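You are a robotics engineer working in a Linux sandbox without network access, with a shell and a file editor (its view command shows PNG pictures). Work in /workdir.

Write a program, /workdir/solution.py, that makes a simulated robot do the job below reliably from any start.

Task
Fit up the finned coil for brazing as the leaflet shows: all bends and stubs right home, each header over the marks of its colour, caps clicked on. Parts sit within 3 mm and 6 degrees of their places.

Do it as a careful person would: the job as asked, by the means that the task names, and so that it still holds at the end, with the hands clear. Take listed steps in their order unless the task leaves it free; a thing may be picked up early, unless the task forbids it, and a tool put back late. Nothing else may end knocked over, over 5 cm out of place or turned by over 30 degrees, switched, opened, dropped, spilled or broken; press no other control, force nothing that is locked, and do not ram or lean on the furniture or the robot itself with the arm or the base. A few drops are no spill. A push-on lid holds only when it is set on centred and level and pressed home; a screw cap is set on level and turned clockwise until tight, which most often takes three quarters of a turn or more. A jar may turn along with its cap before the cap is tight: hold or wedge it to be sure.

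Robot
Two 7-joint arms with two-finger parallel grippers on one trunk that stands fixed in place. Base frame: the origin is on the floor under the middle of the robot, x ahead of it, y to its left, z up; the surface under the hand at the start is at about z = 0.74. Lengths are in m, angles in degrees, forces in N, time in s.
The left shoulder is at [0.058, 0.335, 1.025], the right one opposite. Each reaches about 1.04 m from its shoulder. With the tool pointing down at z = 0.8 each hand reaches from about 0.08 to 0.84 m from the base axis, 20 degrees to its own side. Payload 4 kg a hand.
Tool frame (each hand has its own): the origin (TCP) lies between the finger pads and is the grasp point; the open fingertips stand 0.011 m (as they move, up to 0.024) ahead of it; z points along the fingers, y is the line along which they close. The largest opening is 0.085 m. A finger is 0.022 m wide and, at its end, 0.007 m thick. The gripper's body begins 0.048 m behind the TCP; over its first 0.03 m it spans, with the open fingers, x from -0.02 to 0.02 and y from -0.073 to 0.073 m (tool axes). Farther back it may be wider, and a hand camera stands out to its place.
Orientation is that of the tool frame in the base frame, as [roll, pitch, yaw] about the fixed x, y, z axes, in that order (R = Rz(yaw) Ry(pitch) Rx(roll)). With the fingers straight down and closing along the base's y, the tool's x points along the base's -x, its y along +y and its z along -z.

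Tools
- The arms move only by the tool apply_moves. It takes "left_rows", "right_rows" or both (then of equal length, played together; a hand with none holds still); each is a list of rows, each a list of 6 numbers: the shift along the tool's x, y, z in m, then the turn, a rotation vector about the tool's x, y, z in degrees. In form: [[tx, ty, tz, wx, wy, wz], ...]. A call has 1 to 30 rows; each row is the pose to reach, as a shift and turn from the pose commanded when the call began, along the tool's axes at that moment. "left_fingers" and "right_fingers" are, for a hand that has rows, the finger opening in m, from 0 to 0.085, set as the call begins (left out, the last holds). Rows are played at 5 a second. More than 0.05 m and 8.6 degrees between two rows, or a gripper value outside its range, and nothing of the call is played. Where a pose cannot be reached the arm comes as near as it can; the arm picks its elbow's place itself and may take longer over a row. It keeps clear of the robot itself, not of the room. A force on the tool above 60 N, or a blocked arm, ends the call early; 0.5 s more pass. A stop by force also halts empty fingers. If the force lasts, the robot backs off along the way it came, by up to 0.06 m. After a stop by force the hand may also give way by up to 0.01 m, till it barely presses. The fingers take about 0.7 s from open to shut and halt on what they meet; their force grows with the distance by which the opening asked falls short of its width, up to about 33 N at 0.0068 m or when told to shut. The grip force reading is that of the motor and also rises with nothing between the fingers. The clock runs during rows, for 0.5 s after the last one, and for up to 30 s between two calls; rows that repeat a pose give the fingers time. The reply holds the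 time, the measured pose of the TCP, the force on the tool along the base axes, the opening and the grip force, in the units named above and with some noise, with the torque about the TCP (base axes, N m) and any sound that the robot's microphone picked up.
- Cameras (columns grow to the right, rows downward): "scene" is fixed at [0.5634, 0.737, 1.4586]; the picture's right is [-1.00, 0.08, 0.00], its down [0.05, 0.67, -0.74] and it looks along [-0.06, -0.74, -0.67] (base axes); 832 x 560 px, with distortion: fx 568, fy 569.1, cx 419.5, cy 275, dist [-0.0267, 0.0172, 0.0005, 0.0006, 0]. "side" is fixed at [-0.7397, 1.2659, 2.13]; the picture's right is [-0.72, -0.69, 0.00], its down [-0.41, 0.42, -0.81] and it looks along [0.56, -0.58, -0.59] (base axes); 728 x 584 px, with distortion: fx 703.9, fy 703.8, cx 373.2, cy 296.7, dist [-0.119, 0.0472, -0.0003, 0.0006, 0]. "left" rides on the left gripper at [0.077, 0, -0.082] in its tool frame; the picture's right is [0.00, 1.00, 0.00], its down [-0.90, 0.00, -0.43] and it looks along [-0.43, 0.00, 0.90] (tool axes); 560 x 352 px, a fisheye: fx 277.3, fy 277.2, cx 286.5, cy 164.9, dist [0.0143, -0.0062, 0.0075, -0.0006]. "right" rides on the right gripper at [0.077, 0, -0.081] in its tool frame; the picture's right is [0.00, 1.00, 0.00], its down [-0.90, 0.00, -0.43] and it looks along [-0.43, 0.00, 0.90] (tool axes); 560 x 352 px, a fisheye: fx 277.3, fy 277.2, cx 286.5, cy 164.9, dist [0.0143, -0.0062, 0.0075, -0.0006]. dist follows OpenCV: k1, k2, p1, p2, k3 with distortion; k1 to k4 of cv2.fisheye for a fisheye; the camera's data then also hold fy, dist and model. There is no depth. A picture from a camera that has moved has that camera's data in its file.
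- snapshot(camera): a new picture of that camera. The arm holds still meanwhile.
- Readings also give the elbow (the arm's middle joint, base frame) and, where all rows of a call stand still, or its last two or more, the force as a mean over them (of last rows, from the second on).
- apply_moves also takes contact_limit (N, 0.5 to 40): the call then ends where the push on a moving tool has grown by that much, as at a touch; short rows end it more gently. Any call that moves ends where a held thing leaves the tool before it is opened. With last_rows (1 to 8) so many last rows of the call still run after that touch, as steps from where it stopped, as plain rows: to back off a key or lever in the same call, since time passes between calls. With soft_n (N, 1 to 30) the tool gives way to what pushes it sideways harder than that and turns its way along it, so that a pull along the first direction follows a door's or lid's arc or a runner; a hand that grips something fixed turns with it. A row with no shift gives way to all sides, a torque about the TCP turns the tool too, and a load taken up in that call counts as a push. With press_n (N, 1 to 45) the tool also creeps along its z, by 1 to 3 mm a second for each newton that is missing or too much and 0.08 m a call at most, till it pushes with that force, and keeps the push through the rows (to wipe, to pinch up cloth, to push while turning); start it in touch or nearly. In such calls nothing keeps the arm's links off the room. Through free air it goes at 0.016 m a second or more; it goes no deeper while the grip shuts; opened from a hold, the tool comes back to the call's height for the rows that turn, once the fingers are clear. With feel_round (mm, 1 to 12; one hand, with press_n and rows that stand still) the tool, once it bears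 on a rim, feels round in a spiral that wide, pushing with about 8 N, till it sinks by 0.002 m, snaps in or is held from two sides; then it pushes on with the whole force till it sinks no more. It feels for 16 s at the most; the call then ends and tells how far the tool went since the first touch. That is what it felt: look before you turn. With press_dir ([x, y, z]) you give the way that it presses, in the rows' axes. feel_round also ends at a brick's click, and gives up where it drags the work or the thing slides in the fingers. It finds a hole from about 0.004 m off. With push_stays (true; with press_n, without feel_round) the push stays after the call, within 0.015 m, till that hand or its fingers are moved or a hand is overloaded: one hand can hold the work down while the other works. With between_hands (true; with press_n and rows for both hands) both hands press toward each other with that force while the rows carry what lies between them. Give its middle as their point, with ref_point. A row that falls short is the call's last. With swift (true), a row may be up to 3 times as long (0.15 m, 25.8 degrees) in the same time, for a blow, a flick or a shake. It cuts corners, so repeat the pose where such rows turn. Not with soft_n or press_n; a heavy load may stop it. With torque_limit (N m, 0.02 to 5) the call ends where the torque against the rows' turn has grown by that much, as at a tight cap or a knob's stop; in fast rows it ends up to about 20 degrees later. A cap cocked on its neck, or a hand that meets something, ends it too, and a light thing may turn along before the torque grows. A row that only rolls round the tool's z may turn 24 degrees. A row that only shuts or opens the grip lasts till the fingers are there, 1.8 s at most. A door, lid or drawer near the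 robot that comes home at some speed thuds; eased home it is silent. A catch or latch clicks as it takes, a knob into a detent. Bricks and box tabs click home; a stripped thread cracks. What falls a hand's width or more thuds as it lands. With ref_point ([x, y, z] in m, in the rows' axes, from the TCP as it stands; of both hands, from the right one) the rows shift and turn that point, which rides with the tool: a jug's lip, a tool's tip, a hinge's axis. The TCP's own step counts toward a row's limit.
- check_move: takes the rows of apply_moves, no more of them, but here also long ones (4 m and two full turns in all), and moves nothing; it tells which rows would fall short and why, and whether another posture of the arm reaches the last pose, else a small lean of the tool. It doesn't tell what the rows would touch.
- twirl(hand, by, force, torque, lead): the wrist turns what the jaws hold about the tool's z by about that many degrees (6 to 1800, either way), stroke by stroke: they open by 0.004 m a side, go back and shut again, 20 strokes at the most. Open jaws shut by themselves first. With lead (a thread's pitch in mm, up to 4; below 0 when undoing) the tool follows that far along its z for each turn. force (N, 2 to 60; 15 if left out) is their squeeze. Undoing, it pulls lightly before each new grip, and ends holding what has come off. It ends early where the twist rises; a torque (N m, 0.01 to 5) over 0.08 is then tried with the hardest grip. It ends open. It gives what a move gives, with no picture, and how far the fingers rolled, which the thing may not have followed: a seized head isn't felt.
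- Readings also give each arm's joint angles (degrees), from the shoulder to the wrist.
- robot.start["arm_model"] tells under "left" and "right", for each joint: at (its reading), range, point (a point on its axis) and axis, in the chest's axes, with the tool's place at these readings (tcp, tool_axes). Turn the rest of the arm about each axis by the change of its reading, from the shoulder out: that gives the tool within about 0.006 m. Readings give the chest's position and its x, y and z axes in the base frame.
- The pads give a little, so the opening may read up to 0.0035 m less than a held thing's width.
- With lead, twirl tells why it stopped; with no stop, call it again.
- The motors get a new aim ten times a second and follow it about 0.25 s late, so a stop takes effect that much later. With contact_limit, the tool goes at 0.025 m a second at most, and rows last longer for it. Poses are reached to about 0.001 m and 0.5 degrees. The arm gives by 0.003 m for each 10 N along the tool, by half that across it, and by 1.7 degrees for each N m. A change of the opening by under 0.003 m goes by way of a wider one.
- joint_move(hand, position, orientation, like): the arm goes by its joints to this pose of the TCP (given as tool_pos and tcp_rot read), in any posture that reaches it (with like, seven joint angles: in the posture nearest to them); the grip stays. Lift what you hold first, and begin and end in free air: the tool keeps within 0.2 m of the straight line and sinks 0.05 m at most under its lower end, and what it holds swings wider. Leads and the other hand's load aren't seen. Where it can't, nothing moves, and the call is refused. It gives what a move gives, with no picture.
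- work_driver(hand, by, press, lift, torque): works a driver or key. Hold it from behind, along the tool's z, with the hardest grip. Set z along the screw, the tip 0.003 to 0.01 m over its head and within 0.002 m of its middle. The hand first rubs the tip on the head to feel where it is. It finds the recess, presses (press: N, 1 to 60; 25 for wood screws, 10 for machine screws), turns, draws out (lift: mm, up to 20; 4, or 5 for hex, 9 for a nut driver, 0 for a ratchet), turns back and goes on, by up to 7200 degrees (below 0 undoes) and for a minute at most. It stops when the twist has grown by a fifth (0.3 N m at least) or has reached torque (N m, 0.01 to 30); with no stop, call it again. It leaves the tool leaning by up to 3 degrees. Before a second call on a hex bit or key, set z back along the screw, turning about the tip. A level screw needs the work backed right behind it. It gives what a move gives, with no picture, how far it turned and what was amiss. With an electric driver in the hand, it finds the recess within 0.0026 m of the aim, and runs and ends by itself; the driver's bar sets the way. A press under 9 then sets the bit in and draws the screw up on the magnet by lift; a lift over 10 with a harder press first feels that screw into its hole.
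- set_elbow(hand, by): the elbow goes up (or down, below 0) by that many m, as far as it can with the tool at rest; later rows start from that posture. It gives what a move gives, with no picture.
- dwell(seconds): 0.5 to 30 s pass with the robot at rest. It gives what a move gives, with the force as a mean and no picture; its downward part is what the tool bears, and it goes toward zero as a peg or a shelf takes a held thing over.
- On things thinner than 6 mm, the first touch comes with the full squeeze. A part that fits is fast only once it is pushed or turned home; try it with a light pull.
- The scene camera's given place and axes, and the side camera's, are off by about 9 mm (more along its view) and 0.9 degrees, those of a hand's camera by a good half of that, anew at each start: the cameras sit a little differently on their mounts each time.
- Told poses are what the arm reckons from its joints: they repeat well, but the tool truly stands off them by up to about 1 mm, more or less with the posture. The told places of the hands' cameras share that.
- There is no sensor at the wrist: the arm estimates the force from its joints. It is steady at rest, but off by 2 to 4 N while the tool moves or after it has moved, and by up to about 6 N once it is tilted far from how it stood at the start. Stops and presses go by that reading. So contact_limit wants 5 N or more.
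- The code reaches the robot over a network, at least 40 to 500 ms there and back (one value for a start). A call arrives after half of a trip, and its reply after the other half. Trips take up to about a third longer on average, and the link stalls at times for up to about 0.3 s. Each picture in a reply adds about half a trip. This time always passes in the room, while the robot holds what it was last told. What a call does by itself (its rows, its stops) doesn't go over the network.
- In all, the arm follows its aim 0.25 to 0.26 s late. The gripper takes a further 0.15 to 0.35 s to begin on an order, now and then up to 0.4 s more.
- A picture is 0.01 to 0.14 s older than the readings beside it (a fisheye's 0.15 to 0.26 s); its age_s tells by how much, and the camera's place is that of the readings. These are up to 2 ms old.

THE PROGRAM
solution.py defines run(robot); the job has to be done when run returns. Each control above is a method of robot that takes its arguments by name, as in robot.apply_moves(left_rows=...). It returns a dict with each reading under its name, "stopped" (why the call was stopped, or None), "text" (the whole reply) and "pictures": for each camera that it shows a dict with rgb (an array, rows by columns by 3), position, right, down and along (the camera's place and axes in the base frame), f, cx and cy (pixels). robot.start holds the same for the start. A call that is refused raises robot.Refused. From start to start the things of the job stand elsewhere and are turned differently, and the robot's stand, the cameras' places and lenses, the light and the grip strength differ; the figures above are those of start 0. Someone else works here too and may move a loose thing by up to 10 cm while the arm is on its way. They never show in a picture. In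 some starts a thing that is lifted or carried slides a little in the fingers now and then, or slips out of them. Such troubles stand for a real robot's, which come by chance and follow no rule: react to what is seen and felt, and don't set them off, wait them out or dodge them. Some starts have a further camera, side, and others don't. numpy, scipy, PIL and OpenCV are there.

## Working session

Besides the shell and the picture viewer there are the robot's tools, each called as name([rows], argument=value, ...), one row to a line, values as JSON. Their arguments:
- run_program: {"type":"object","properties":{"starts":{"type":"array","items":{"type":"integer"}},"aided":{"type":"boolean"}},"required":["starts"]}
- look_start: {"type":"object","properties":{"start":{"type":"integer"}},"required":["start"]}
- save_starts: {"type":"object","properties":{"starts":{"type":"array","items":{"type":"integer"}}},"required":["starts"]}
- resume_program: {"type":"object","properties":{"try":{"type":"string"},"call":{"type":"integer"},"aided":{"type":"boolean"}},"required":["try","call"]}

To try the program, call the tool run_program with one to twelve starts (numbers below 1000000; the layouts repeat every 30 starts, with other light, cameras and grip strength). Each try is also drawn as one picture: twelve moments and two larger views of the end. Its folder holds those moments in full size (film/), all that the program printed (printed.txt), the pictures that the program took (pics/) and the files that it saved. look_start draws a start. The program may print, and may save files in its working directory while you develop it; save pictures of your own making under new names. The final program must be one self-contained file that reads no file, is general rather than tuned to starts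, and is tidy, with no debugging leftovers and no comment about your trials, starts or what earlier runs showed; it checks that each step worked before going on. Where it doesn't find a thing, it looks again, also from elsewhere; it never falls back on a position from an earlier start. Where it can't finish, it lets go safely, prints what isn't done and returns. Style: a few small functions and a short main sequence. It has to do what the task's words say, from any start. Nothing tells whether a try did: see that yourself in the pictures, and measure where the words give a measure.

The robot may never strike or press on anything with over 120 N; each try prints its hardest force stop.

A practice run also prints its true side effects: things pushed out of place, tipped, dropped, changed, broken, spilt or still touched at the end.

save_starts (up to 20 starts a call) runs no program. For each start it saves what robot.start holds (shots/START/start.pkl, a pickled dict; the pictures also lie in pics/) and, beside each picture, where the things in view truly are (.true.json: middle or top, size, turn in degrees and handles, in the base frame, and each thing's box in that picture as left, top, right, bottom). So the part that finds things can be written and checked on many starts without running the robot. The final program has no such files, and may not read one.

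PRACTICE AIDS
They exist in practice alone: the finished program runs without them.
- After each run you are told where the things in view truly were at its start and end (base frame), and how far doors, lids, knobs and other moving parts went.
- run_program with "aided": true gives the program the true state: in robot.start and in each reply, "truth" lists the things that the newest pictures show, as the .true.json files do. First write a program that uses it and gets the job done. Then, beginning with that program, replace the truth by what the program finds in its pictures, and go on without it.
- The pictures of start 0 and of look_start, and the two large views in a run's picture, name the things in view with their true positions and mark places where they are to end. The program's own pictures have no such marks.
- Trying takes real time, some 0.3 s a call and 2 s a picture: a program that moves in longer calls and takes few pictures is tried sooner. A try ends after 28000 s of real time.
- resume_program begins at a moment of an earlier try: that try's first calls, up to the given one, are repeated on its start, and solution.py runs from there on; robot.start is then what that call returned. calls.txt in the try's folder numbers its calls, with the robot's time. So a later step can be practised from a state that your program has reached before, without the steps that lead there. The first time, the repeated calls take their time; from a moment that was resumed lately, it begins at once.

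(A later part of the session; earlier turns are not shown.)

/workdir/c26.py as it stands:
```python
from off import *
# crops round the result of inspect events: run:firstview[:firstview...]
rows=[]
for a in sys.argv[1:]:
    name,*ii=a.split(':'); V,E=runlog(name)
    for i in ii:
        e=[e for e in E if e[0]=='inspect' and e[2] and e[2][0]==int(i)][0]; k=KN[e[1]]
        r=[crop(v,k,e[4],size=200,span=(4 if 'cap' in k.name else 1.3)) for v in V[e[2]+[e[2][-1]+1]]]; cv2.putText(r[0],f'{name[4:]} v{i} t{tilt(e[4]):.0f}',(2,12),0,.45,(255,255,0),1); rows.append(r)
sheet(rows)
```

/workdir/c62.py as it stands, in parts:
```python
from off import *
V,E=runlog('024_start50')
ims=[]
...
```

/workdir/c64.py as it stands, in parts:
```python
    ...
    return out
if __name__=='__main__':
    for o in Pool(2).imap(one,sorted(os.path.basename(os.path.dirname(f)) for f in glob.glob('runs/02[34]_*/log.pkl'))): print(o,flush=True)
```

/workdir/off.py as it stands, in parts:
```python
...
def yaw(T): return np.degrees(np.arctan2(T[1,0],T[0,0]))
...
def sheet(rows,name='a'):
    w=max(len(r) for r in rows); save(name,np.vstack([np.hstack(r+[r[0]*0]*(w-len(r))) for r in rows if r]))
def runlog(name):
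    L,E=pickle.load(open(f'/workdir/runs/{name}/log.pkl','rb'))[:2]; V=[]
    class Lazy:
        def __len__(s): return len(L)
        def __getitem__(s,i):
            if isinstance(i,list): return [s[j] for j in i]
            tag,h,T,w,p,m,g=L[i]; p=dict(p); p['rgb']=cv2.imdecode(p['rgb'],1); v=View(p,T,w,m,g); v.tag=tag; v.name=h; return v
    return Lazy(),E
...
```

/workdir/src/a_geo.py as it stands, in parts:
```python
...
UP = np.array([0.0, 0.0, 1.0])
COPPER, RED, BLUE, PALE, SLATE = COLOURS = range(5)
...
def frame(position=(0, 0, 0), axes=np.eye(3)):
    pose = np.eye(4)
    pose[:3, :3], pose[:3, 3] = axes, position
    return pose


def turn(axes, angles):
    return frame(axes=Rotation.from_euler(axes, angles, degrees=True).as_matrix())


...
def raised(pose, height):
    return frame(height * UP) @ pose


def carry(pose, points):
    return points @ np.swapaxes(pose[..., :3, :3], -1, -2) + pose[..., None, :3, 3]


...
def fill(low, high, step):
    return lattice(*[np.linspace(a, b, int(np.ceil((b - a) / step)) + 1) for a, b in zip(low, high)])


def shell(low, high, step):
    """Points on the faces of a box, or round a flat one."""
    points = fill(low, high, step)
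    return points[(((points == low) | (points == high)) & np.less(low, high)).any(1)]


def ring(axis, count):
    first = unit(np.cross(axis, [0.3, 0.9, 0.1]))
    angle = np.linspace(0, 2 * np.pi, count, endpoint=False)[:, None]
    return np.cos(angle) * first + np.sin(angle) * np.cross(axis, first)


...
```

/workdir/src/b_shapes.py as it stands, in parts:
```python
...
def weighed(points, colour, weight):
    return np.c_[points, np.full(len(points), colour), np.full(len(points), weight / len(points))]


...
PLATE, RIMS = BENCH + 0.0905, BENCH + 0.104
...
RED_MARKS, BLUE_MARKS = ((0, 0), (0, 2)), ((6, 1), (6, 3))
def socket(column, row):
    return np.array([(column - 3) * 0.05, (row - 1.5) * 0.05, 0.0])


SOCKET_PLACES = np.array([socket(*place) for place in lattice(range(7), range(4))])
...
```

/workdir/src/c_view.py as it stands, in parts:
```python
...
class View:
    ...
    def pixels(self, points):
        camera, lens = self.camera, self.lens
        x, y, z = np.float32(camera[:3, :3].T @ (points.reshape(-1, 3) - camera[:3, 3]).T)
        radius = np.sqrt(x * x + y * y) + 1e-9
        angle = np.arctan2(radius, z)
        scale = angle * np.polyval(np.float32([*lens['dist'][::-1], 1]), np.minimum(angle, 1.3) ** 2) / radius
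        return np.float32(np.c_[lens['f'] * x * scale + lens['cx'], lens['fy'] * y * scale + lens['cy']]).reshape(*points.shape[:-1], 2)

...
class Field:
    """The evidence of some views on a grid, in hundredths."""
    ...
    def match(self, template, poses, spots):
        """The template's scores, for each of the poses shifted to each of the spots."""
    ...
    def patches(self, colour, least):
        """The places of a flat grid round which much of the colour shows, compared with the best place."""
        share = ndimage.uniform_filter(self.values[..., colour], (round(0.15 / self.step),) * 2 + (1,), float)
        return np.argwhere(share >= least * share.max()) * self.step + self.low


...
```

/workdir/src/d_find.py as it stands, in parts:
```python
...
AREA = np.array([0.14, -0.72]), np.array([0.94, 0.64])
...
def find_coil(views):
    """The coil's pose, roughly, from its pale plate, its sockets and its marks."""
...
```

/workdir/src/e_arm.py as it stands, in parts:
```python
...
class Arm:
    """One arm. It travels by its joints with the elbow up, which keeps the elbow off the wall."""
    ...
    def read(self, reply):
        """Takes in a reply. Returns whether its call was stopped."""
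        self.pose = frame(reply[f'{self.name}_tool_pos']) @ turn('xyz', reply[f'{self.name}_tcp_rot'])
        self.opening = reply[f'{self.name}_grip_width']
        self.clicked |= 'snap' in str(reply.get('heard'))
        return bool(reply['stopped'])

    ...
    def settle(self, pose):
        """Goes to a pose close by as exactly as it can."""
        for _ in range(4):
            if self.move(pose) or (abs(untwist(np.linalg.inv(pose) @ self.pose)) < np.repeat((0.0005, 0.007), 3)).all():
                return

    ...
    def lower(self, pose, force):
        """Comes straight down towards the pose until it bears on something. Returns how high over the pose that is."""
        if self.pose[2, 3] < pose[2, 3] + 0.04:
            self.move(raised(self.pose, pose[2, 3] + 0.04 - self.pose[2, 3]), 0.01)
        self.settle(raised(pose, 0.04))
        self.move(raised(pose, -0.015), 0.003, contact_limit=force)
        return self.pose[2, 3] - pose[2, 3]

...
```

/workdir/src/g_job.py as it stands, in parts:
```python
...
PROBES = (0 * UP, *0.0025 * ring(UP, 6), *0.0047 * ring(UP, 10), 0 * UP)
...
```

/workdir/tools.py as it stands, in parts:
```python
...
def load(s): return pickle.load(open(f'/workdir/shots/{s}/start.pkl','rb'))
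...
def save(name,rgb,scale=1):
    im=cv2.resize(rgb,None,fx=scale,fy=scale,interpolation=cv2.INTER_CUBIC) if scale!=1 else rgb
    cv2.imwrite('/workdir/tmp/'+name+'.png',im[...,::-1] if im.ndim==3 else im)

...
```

```bash
cd /workdir && sed -n '/seat 17/,$p' runs/024_start51/dev.txt | grep -v home_share | cut -c1-230; python c26.py 024_start51:$(grep -m1 "inspect red cap" runs/024_start51/dev.txt | sed 's/.* v\([0-9]*\)-.*/\1/')
```

```text
seat 17 blue header right cost 9.2 direct True from [ 0.7387 -0.2501  0.7457] lean 7 tool lean 11/15 w 0.028 home z 0.9227 real 1269
   take_hold blue header v85 share 0.66 d [1.1 0.4 0.1 0.1 0.1 0.2] gap 1.4
      1315.0 take_hold/grip [ 0.7429 -0.2479  0.7905] F [-0.8, 1.8, -0.3] w 0.0277  
   insert coil v86 share 0.86 d [0.5 1.  0.  0.  0.  0. ] 
   lower insert 13.2 off [ 0.7 -0.5]
   lower insert 13.8 off [-0.4  0.8]
   lower insert 14.4 off [0.1 0.6]
   lower insert 14.3 off [0.8 0.1]
   lower insert 0.5 off [ 0.2 -0.3]
      1361.7 insert/push_home [ 0.6447 -0.1152  0.9234] F [0.4, -0.5, 0.6] w 0.0277 in row 10 (right hand): the force on the tool changed by as much as 
      1362.8 release/grip [ 0.643  -0.1145  0.9226] F [0.1, -0.5, -0.6] w 0.0436  
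   inspect red cap v87-91 lean 90 0 gap 4.7
seat 18 red cap right cost 17.2 direct True from [ 0.4739 -0.3412  0.76  ] lean 0 tool lean 30/30 w 0.022 home z 0.9493 real 1351
   take_hold red cap v92 share 0.82 d [ 0.5  0.9  0.  -0.   0.1 -0. ] gap 1.1
      1409.4 take_hold/grip [ 0.4737 -0.3321  0.7821] F [-0.9, 1.6, 0.4] w 0.0302  
TROUBLE the fingers missed the red cap [ 0.47393951 -0.34117489  0.76713172] after v 92
      1410.7 let_go/release/grip [ 0.4737 -0.3321  0.7821] F [0.1, 0.9, 0.6] w 0.0468  
   find_work coil v* share 0.78 d [1.9 1.6 0.  0.  0.  1.6] 
SURVEY v93-121 filled 18 loose 2 real 1528 [('red cap', [0.474, -0.341, 0.76], 0), ('blue cap', [0.532, -0.341, 0.76], 0)]
   inspect red cap v122-126 lean 0 0 gap 0.4
seat 18 red cap right cost 17.9 direct True from [ 0.4739 -0.3412  0.7605] lean 0 tool lean 30/30 w 0.022 home z 0.9493 real 1562
   take_hold red cap v127 share 0.87 d [-0.7  0.2  0.1 -0.1  0.   0. ] gap 0.7
      1698.3 take_hold/grip [ 0.4731 -0.3321  0.7843] F [0.3, 0.6, 1.0] w 0.0299  
TROUBLE the fingers missed the red cap [ 0.47394676 -0.34116628  0.76763674] after v 127
      1699.8 let_go/release/grip [ 0.4725 -0.3323  0.7833] F [-1.6, 0.3, 0.3] w 0.0461  
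   find_work coil v* share 0.79 d [-3.   1.4  0.   0.   0.  -1.4] 
SURVEY v128-156 filled 18 loose 2 real 1727 [('red cap', [0.473, -0.341, 0.76], 0), ('blue cap', [0.531, -0.341, 0.774], 180)]
   inspect red cap v157-161 lean 0 0 gap 0.4
seat 18 red cap right cost 20.1 direct True from [ 0.4728 -0.3408  0.7602] lean 0 tool lean 30/30 w 0.022 home z 0.9493 real 1755
   take_hold red cap v162 share 0.77 d [-0.9  0.6  0.  -0.1  0.   0. ] gap 1.0
      1990.9 take_hold/grip [ 0.473  -0.3318  0.7829] F [0.4, -0.1, 0.1] w 0.0295  
TROUBLE the fingers missed the red cap [ 0.47275622 -0.34079306  0.76734792] after v 162
      1992.1 let_go/release/grip [ 0.473  -0.3318  0.7829] F [-0.4, 0.2, -0.3] w 0.0454  
   find_work coil v* share 0.77 d [ 1.8  1.2  0.  -0.   0.  -1.3] 
SURVEY v163-191 filled 18 loose 2 real 1908 [('red cap', [0.473, -0.341, 0.76], 0), ('blue cap', [0.531, -0.341, 0.76], 0)]
   inspect red cap v192-196 lean 0 0 gap 0.4
seat 18 red cap right cost 19.9 direct True from [ 0.4722 -0.3412  0.7601] lean 0 tool lean 30/30 w 0.022 home z 0.9493 real 1935
   take_hold red cap v197 share 0.84 d [ 0.6  1.   0.  -0.   0.  -0. ] gap 1.2
      2291.6 take_hold/grip [ 0.4735 -0.3318  0.7826] F [-2.8, 1.6, 2.9] w 0.0295  
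TROUBLE the fingers missed the red cap [ 0.47221898 -0.34116618  0.76723222] after v 197
```

View /workdir/tmp/a.png

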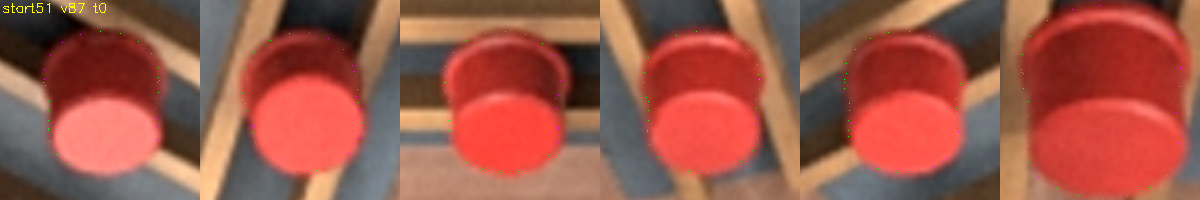

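```bash
cd /workdir && cat > c65.py <<'EOF'
from off import *
ims=[]
for f in sorted(glob.glob('runs/02[34]_*/log.pkl')):
    name=f.split('/')[1]; V,E=runlog(name); L=pickle.load(open(f,'rb'))[0]
    for h in('right','left'):
        i=[n for n,l in enumerate(L) if l[0]=='insert' and l[1]==h and l[3]<.017][0]; v=V[i]
        X=carry(v.hand,np.array([[.011,s*y,.0235] for s in(-1,1) for y in(.008,.015)])); uv=v.pixels(X); c=uv.mean(0); k=2.6; o=c-np.array([110,75])/k
        im=cv2.warpAffine(np.clip(v.lens['rgb']*1.5,0,255).astype(np.uint8),np.array([[k,0,k*(.5-o[0])-.5],[0,k,k*(.5-o[1])-.5]]),(220,150),flags=cv2.INTER_CUBIC)
        for q in (uv-o+.5)*k-.5: cv2.circle(im,tuple(q.round().astype(int)),2,(0,255,0),-1)
        cv2.putText(im,f'{name[9:]} {h}',(4,14),0,.5,(255,255,0),1); ims.append(im)
sheet([ims[i:i+6] for i in range(0,len(ims),6)])
EOF
python c65.py
```

```text
(no output)
```

View /workdir/tmp/a.png

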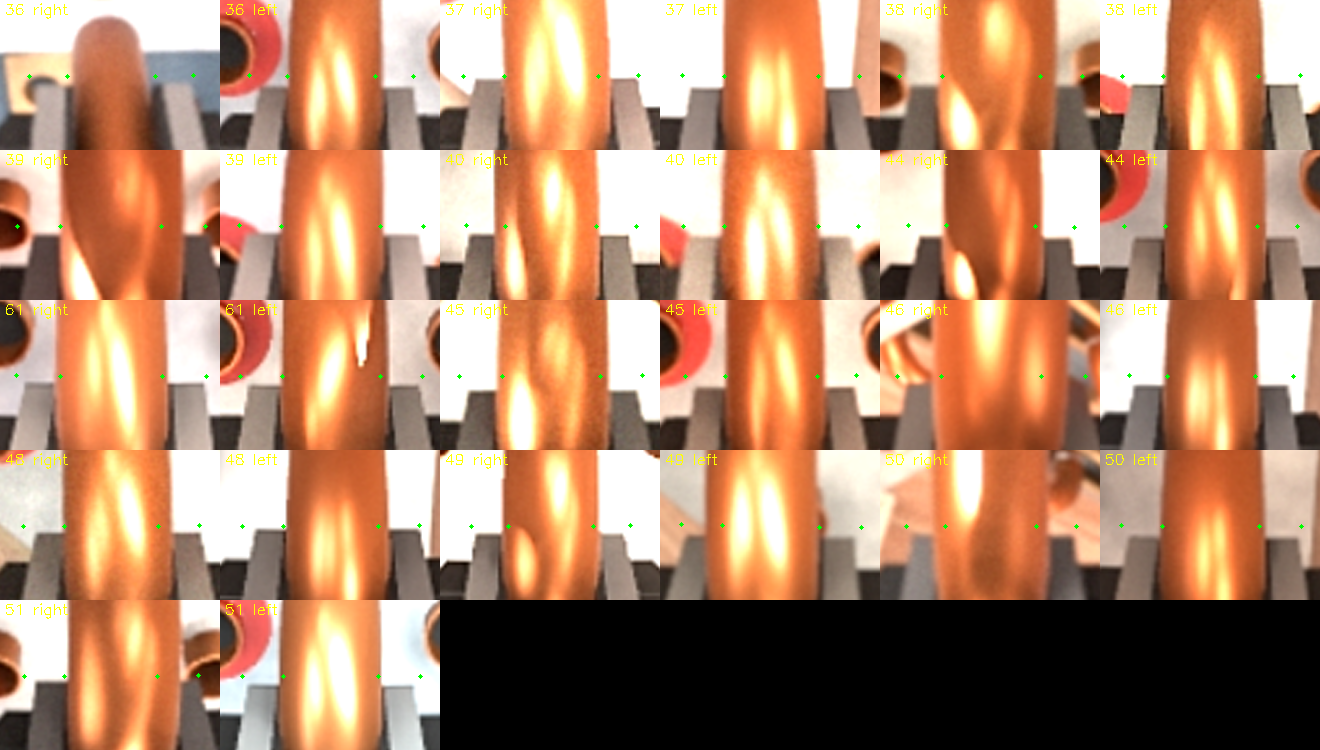

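```bash
cd /workdir && cat > c66.py <<'EOF'
import glob,re,sys,collections
N=collections.Counter()
for f in sorted(glob.glob(f'runs/{sys.argv[1]}_*/dev.txt')):
    T=open(f).read().split('\nseat ')[1:]
    for t in T:
        h=re.findall(r'lower insert (\S+)',t); m=re.match(r'(\d+) (.*?)( FITTED)? (left|right).*tool lean (\S+)',t)
        if h: N[m.group(2)]+=1
        if len(h)>1 or (h and float(h[0])>3): print(f[5:-8],m.group(1),m.group(2),m.group(4),m.group(5),' '.join(h),'FEEL' if 'it sank' in t or 'feel' in t.replace('feel_in','') else '')
print(N)
EOF
python c66.py '02[0-4]'; cat > c67.py <<'EOF'
from off import *
V,E=runlog('024_start50'); S=V[list(range(78,107))]; old=[e for e in E if e[0]=='survey'][0][2]
T=find_coil(S); print(old[:3,3],yaw(old),T[:3,3],yaw(T))
field = Field(S, (*AREA[0], PLATE), (*AREA[1], PLATE), 0.005)
im=np.clip(field.values[:,:,0,PALE]*2.5,0,255).astype(np.uint8); im=np.dstack([im]*3)
sp=field.patches(PALE,.4); c=((sp[:,:2]-AREA[0])/.005).round().astype(int); im[c[:,0],c[:,1],0]=200
save('a',cv2.resize(im[::-1,::-1],None,fx=4,fy=4,interpolation=0))
EOF
python c67.py; cat runs/024_start50/calls.txt | awk 'NR>625 && NR<660' | cut -c1-110
```

```text
020_start19 5 short bend left 0/0 7.2 21.2 7.3 
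020_start19 8 short bend left 0/0 14.9 14.9 0.6 
020_start19 11 short bend left 0/0 3.7 
020_start22 14 stub right 15/15 10.1 10.1 10.0 10.2 10.0 -4.0 
020_start22 18 red cap right 45/45 3.3 
020_start25 16 red header right 15/15 14.8 14.9 6.9 
020_start26 0 long bend right 0/0 10.1 14.0 0.1 
020_start27 11 short bend left 0/0 6.1 
020_start27 17 blue header right 5/0 14.4 14.6 0.9 
020_start28 7 short bend left 0/0 12.3 26.5 12.6 
021_start26 6 short bend left 0/0 11.8 25.8 11.8 
021_start41 0 long bend left 15/15 6.5 
021_start41 5 short bend left 0/0 5.3 
021_start41 9 short bend left 15/15 17.7 31.3 31.4 17.4 
021_start42 2 short bend left 0/0 4.2 
021_start42 4 short bend left 0/0 12.5 26.4 12.4 
021_start42 5 short bend left 0/0 9.8 24.0 9.7 
021_start42 6 short bend left 0/0 21.0 21.2 20.2 20.7 20.2 20.1 20.2 6.2 
021_start42 10 short bend left 0/0 3.9 
021_start42 15 stub right 45/45 14.0 13.9 13.9 0.2 
021_start43 11 short bend left 0/0 19.4 33.3 19.4 
021_start59 0 long bend left 0/0 14.2 14.3 -0.0 
022_start30 0 long bend right 0/0 4.1 
022_start30 2 short bend left 0/0 7.5 20.6 6.6 
022_start30 9 short bend left 15/15 7.2 21.1 7.4 
022_start30 16 red header right 15/15 15.5 15.1 2.1 
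022_start33 8 short bend left 15/15 18.5 18.0 2.8 
022_start33 16 red header right 15/15 14.7 14.8 1.0 
022_start35 18 red cap right 15/15 14.2 14.5 14.3 0.5 
023_start36 1 long bend left 15/15 3.4 
023_start36 3 short bend left 0/0 9.7 23.8 10.1 
023_start36 7 short bend left 0/0 11.2 25.4 11.2 
023_start36 10 short bend left 0/0 3.5 
023_start37 8 short bend left 15/15 16.6 16.8 16.6 16.6 16.5 16.5 16.3 2.7 
023_start37 11 short bend left 0/0 14.8 14.8 14.8 0.7 
023_start37 15 stub right 45/45 14.9 15.1 14.8 0.9 
023_start40 10 short bend left 0/0 5.3 
023_start44 13 stub right 30/30 12.4 12.3 -1.4 
023_start61 2 short bend left 15/15 27.2 27.1 26.8 13.2 
023_start61 5 short bend left 0/0 6.9 
024_start45 7 short bend left 0/0 5.7 
024_start46 19 blue cap right 0/0 14.6 15.5 1.4 
024_start49 18 red cap right 21/45 13.7 18.4 13.6 13.6 13.7 13.8 13.8 13.8 -0.5 
024_start50 3 short bend left 0/0 5.0 
024_start50 14 stub right 0/0 12.5 12.9 12.5 12.1 12.0 12.2 12.1 12.0 10.6 11.2 11.2 10.9 11.4 11.2 11.0 10.5 9.9 8.4 8.4 9.4 FEEL
024_start50 16 red header right 15/15 3.5 
024_start51 4 short bend left 15/15 13.7 13.9 13.4 13.6 -0.1 
024_start51 17 blue header right 11/15 13.2 13.8 14.4 14.3 0.5 
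Counter({'short bend': 300, 'stub': 119, 'long bend': 61, 'red header': 29, 'blue header': 29, 'red cap': 28, 'blue cap': 28})
[0.42  0.035 0.844] -92.47703004087899 [0.445 0.615 0.844] 141.0
626 1116.3 s apply_moves
627 1117.4 s apply_moves
628 1118.4 s apply_moves
629 1122.0 s apply_moves
630 1123.5 s apply_moves
631 1124.5 s apply_moves
632 1125.6 s apply_moves
633 1129.2 s apply_moves
634 1130.8 s apply_moves
635 1131.8 s apply_moves
636 1132.9 s apply_moves
637 1134.0 s apply_moves
638 1135.1 s apply_moves
639 1138.7 s apply_moves
640 1140.2 s apply_moves
641 1141.3 s apply_moves
642 1144.8 s apply_moves
643 1146.3 s apply_moves
644 1147.4 s apply_moves
645 1148.5 s apply_moves
646 1152.1 s apply_moves
647 1153.6 s apply_moves
648 1154.7 s apply_moves
649 1155.7 s apply_moves
650 1159.3 s apply_moves
651 1160.8 s apply_moves
652 1161.9 s apply_moves
653 1165.4 s apply_moves
654 1166.9 s apply_moves
655 1168.0 s apply_moves
656 1171.6 s apply_moves
657 1173.1 s apply_moves
658 1174.2 s apply_moves
659 1175.3 s apply_moves
```

View /workdir/tmp/a.png

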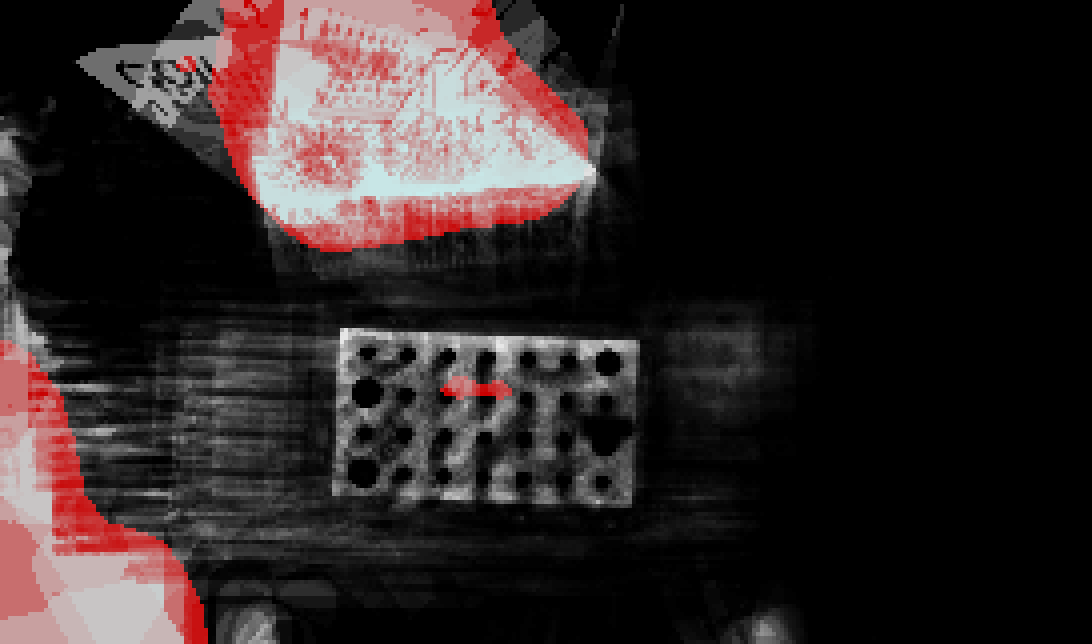

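```bash
cd /workdir && grep -n " 106[2-7]\.[0-9] s" runs/024_start50/calls.txt; cat build.sh; cat > zz_probe.py <<'EOF'


def run(robot):
    arm = Arm(robot, 'right', -1)
    home = arm.pose.copy(); home[:3, 3] = (0.3899, -0.1136, 0.8877)
    ims = []
    def shot(t):
        arm.settle(raised(home, 0.04))
        rgb = robot.snapshot(camera='right')['pictures']['right']['rgb']
        im = cv2.resize(rgb[130:300, 240:330], None, fx=2.4, fy=2.4, interpolation=cv2.INTER_CUBIC); cv2.putText(im, t, (2, 14), 0, .5, (255, 255, 0), 1); ims.append(im)
    shot('start')
    for name, goal, f in [('home', home, 10), ('rim', home @ frame((0, 0.008, 0)), 8)] + [(f'p{i}', frame(s) @ home, 10) for i, s in enumerate(PROBES[:9])]:
        h = arm.lower(goal, f); print(name, np.round((goal - home)[:2, 3] * 1e3, 1), round(h * 1e3, 1)); shot(f'{name} {h*1e3:.1f}')
    cv2.imwrite('probe.png', np.vstack([np.hstack(ims[:6]), np.hstack(ims[6:])])[..., ::-1])
EOF
./build.sh src/[a-y]_*.py zz_probe.py
```

```text
595:595 1062.9 s joint_move
596:596 1064.0 s apply_moves
597:597 1064.5 s snapshot
598:598 1066.1 s apply_moves
599:599 1067.2 s apply_moves
#!/bin/bash
cat "$@" > /workdir/solution.py
```

resume_program(try="024_start50", call=597)

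```text
start 50: the program ran to its end; ended at 1181 s after 86 calls; force stops 0; side effects: stub tube is still touched; picture: runs/025_start50/film.png
truly, at the start (base frame, m): finned coil middle [0.42, 0.037, 0.792], turned -92.0 degrees; short bend middle [0.269, 0.428, 0.776], turned -94.0 degrees; short bend middle [0.263, 0.328, 0.776], turned -94.0 degrees; short bend middle [0.331, 0.424, 0.776], turned -94.0 degrees; short bend middle [0.325, 0.325, 0.776], turned -94.0 degrees; short bend middle [0.393, 0.421, 0.776], turned -94.0 degrees; short bend middle [0.386, 0.321, 0.776], turned -94.0 degrees; short bend middle [0.454, 0.417, 0.776], turned -94.0 degrees; short bend middle [0.448, 0.317, 0.776], turned -94.0 degrees; short bend middle [0.516, 0.413, 0.776], turned -94.0 degrees; short bend middle [0.51, 0.313, 0.776], turned -94.0 degrees; long bend middle [0.274, -0.24, 0.776], turned -90.0 degrees; long bend middle [0.332, -0.24, 0.776], turned -90.0 degrees; stub tube middle [0.244, 0.041, 0.771], turned -96.0 degrees; stub tube middle [0.564, -0.132, 0.771], turned 87.0 degrees; stub tube middle [0.585, -0.179, 0.771], turned -155.0 degrees
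truly, at the end (base frame, m): finned coil middle [0.42, 0.036, 0.792], turned -92.0 degrees; short bend middle [0.392, -0.038, 0.857], turned -92.0 degrees; short bend middle [0.34, -0.086, 0.857], turned -93.0 degrees; short bend middle [0.492, -0.042, 0.857], turned -92.0 degrees; short bend middle [0.44, -0.09, 0.857], turned 88.0 degrees; short bend middle [0.47, 0.034, 0.857], turned -2.0 degrees; short bend middle [0.344, 0.015, 0.857], turned -92.0 degrees; short bend middle [0.372, 0.088, 0.857], turned -2.0 degrees; short bend middle [0.424, 0.136, 0.857], turned 178.0 degrees; short bend middle [0.472, 0.084, 0.857], turned -2.0 degrees; short bend middle [0.5, 0.158, 0.857], turned 88.0 degrees; long bend middle [0.375, 0.163, 0.857], turned 43.0 degrees; long bend middle [0.419, 0.011, 0.857], turned 133.0 degrees; stub tube middle [0.352, 0.189, 0.861], turned -99.0 degrees; stub tube middle [0.39, -0.116, 0.905], turned -164.0 degrees; stub tube middle [0.451, 0.185, 0.861], turned -110.0 degrees
home [0. 0.] 12.6
rim [ 8.  -0.4] 12.8
p0 [0. 0.] 12.5
p1 [-2.4  0.8] 12.6
p2 [-1.9 -1.7] 12.2
p3 [ 0.5 -2.4] 11.7
p4 [ 2.4 -0.8] 11.4
p5 [1.9 1.7] 11.2
p6 [-0.5  2.4] 10.1
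p7 [-4.5  1.5] 10.4
p8 [-4.5 -1.4] 10.6
```

View /workdir/runs/025_start50/probe.png

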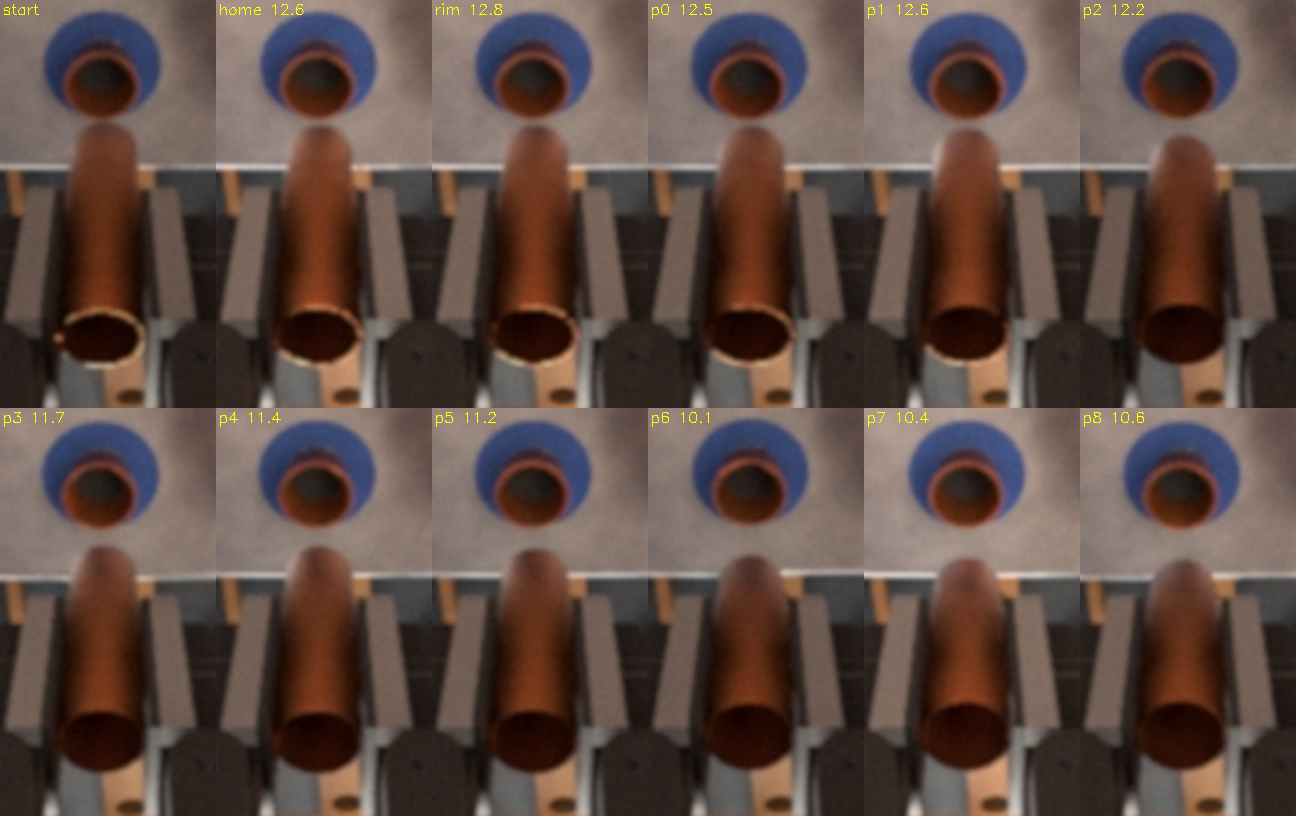

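```bash
cd /workdir && cat > c68.py <<'EOF'
from off import *
from multiprocessing import Pool
def one(name):
    V,E=runlog(name); out=[]
    svs=[e for e in E if e[0]=='survey']
    for ids,coil in ([(svs[-1][1],svs[-1][2])] if 'start50' not in name else [(list(range(78,107)),svs[0][2])]):
        views=V[ids]; t0=time.time()
        field = Field(views, (*AREA[0], PLATE), (*AREA[1], PLATE), 0.005)
        share = ndimage.uniform_filter(field.values[..., PALE], (30,30,1), float); c=((coil[:2,3]-AREA[0])/.005).round().astype(int)
        marks = [np.vstack([socket(*place) + 0.015 * ring(UP, 6) for place in places]) for places in (RED_MARKS, BLUE_MARKS)]
        template = np.r_[weighed(fill((-0.175, -0.095, 0), (0.175, 0.095, 0), 0.051), PALE, 1), weighed(SOCKET_PLACES, PALE, -0.7),
                     weighed(shell((-0.205, -0.122, 0), (0.205, 0.122, 0), 0.03), PALE, -0.7), weighed(marks[0], RED, 0.5), weighed(marks[1], BLUE, 0.5)]
        spots=field.patches(PALE,.15); yaws=np.arange(0,360,3); S=field.match(template,np.array([turn('z',y) for y in yaws]),spots)
        near=(np.linalg.norm(spots[:,:2]-coil[:2,3],axis=1)<.015)[None]&(abs((yaws-yaw(coil)+180)%360-180)<7)[:,None]
        far=np.linalg.norm(spots[:,:2]-coil[:2,3],axis=1)>.12
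        out.append(f'{name} ratio {share[c[0],c[1],0]/share.max():.2f} abs {share[c[0],c[1],0]:.0f} n {len(spots)} true {S[near].max():.2f} other {S[~near].max():.2f} far {S[:,far].max():.2f} {time.time()-t0:.1f}s')
    return out
if __name__=='__main__':
    for o in Pool(2).imap(one,sorted(os.path.basename(os.path.dirname(f)) for f in glob.glob('runs/02[0-4]_*/log.pkl'))): print(*o,flush=True)
EOF
OMP_NUM_THREADS=1 OPENBLAS_NUM_THREADS=1 python c68.py
```

```text
020_start19 ratio 0.44 abs 34 n 16759 true 0.56 other 0.46 far 0.33 0.4s
020_start22 ratio 0.48 abs 34 n 22788 true 0.59 other 0.46 far 0.34 0.6s
020_start25 ratio 0.48 abs 35 n 20661 true 0.64 other 0.49 far 0.31 0.6s
020_start26 ratio 0.42 abs 32 n 17397 true 0.65 other 0.50 far 0.33 0.4s
020_start27 ratio 0.45 abs 33 n 20042 true 0.62 other 0.49 far 0.34 0.5s
020_start28 ratio 0.50 abs 36 n 18887 true 0.58 other 0.42 far 0.32 0.5s
021_start26 ratio 0.48 abs 34 n 19167 true 0.63 other 0.46 far 0.32 0.5s
021_start41 ratio 0.56 abs 38 n 18938 true 0.64 other 0.50 far 0.32 0.4s
021_start42 ratio 0.46 abs 36 n 23772 true 0.60 other 0.43 far 0.35 0.7s
021_start43 ratio 0.50 abs 37 n 24651 true 0.53 other 0.44 far 0.31 0.7s
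021_start47 ratio 0.46 abs 33 n 20168 true 0.62 other 0.50 far 0.34 0.7s
021_start59 ratio 0.50 abs 36 n 22384 true 0.52 other 0.43 far 0.26 0.7s
022_start30 ratio 0.47 abs 35 n 25049 true 0.65 other 0.51 far 0.35 0.7s
022_start31 ratio 0.95 abs 68 n 16339 true 0.93 other 0.80 far 0.49 0.4s
022_start32 ratio 0.49 abs 36 n 21097 true 0.61 other 0.49 far 0.35 0.6s
022_start33 ratio 0.49 abs 35 n 23652 true 0.62 other 0.49 far 0.35 0.6s
022_start34 ratio 0.46 abs 35 n 25113 true 0.68 other 0.52 far 0.36 0.9s
022_start35 ratio 0.47 abs 35 n 22588 true 0.66 other 0.48 far 0.36 0.7s
023_start36 ratio 0.49 abs 36 n 22097 true 0.50 other 0.42 far 0.31 0.7s
023_start37 ratio 0.48 abs 35 n 24465 true 0.63 other 0.48 far 0.37 0.7s
023_start38 ratio 0.50 abs 36 n 17263 true 0.60 other 0.45 far 0.33 0.4s
023_start39 ratio 0.43 abs 33 n 17389 true 0.54 other 0.43 far 0.29 0.4s
023_start40 ratio 0.43 abs 34 n 18289 true 0.54 other 0.39 far 0.25 0.5s
023_start44 ratio 0.41 abs 30 n 16186 true 0.56 other 0.38 far 0.25 0.4s
023_start61 ratio 0.51 abs 33 n 17740 true 0.56 other 0.45 far 0.27 0.5s
024_start45 ratio 0.49 abs 34 n 18990 true 0.56 other 0.45 far 0.31 0.5s
024_start46 ratio 0.48 abs 35 n 20010 true 0.56 other 0.43 far 0.32 0.6s
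024_start48 ratio 0.51 abs 36 n 24494 true 0.56 other 0.44 far 0.32 0.7s
024_start49 ratio 0.48 abs 36 n 18083 true 0.52 other 0.43 far 0.28 0.6s
024_start50 ratio 0.34 abs 26 n 18344 true 0.50 other 0.39 far 0.29 0.5s
024_start51 ratio 0.47 abs 35 n 21424 true 0.57 other 0.49 far 0.35 0.5s
```

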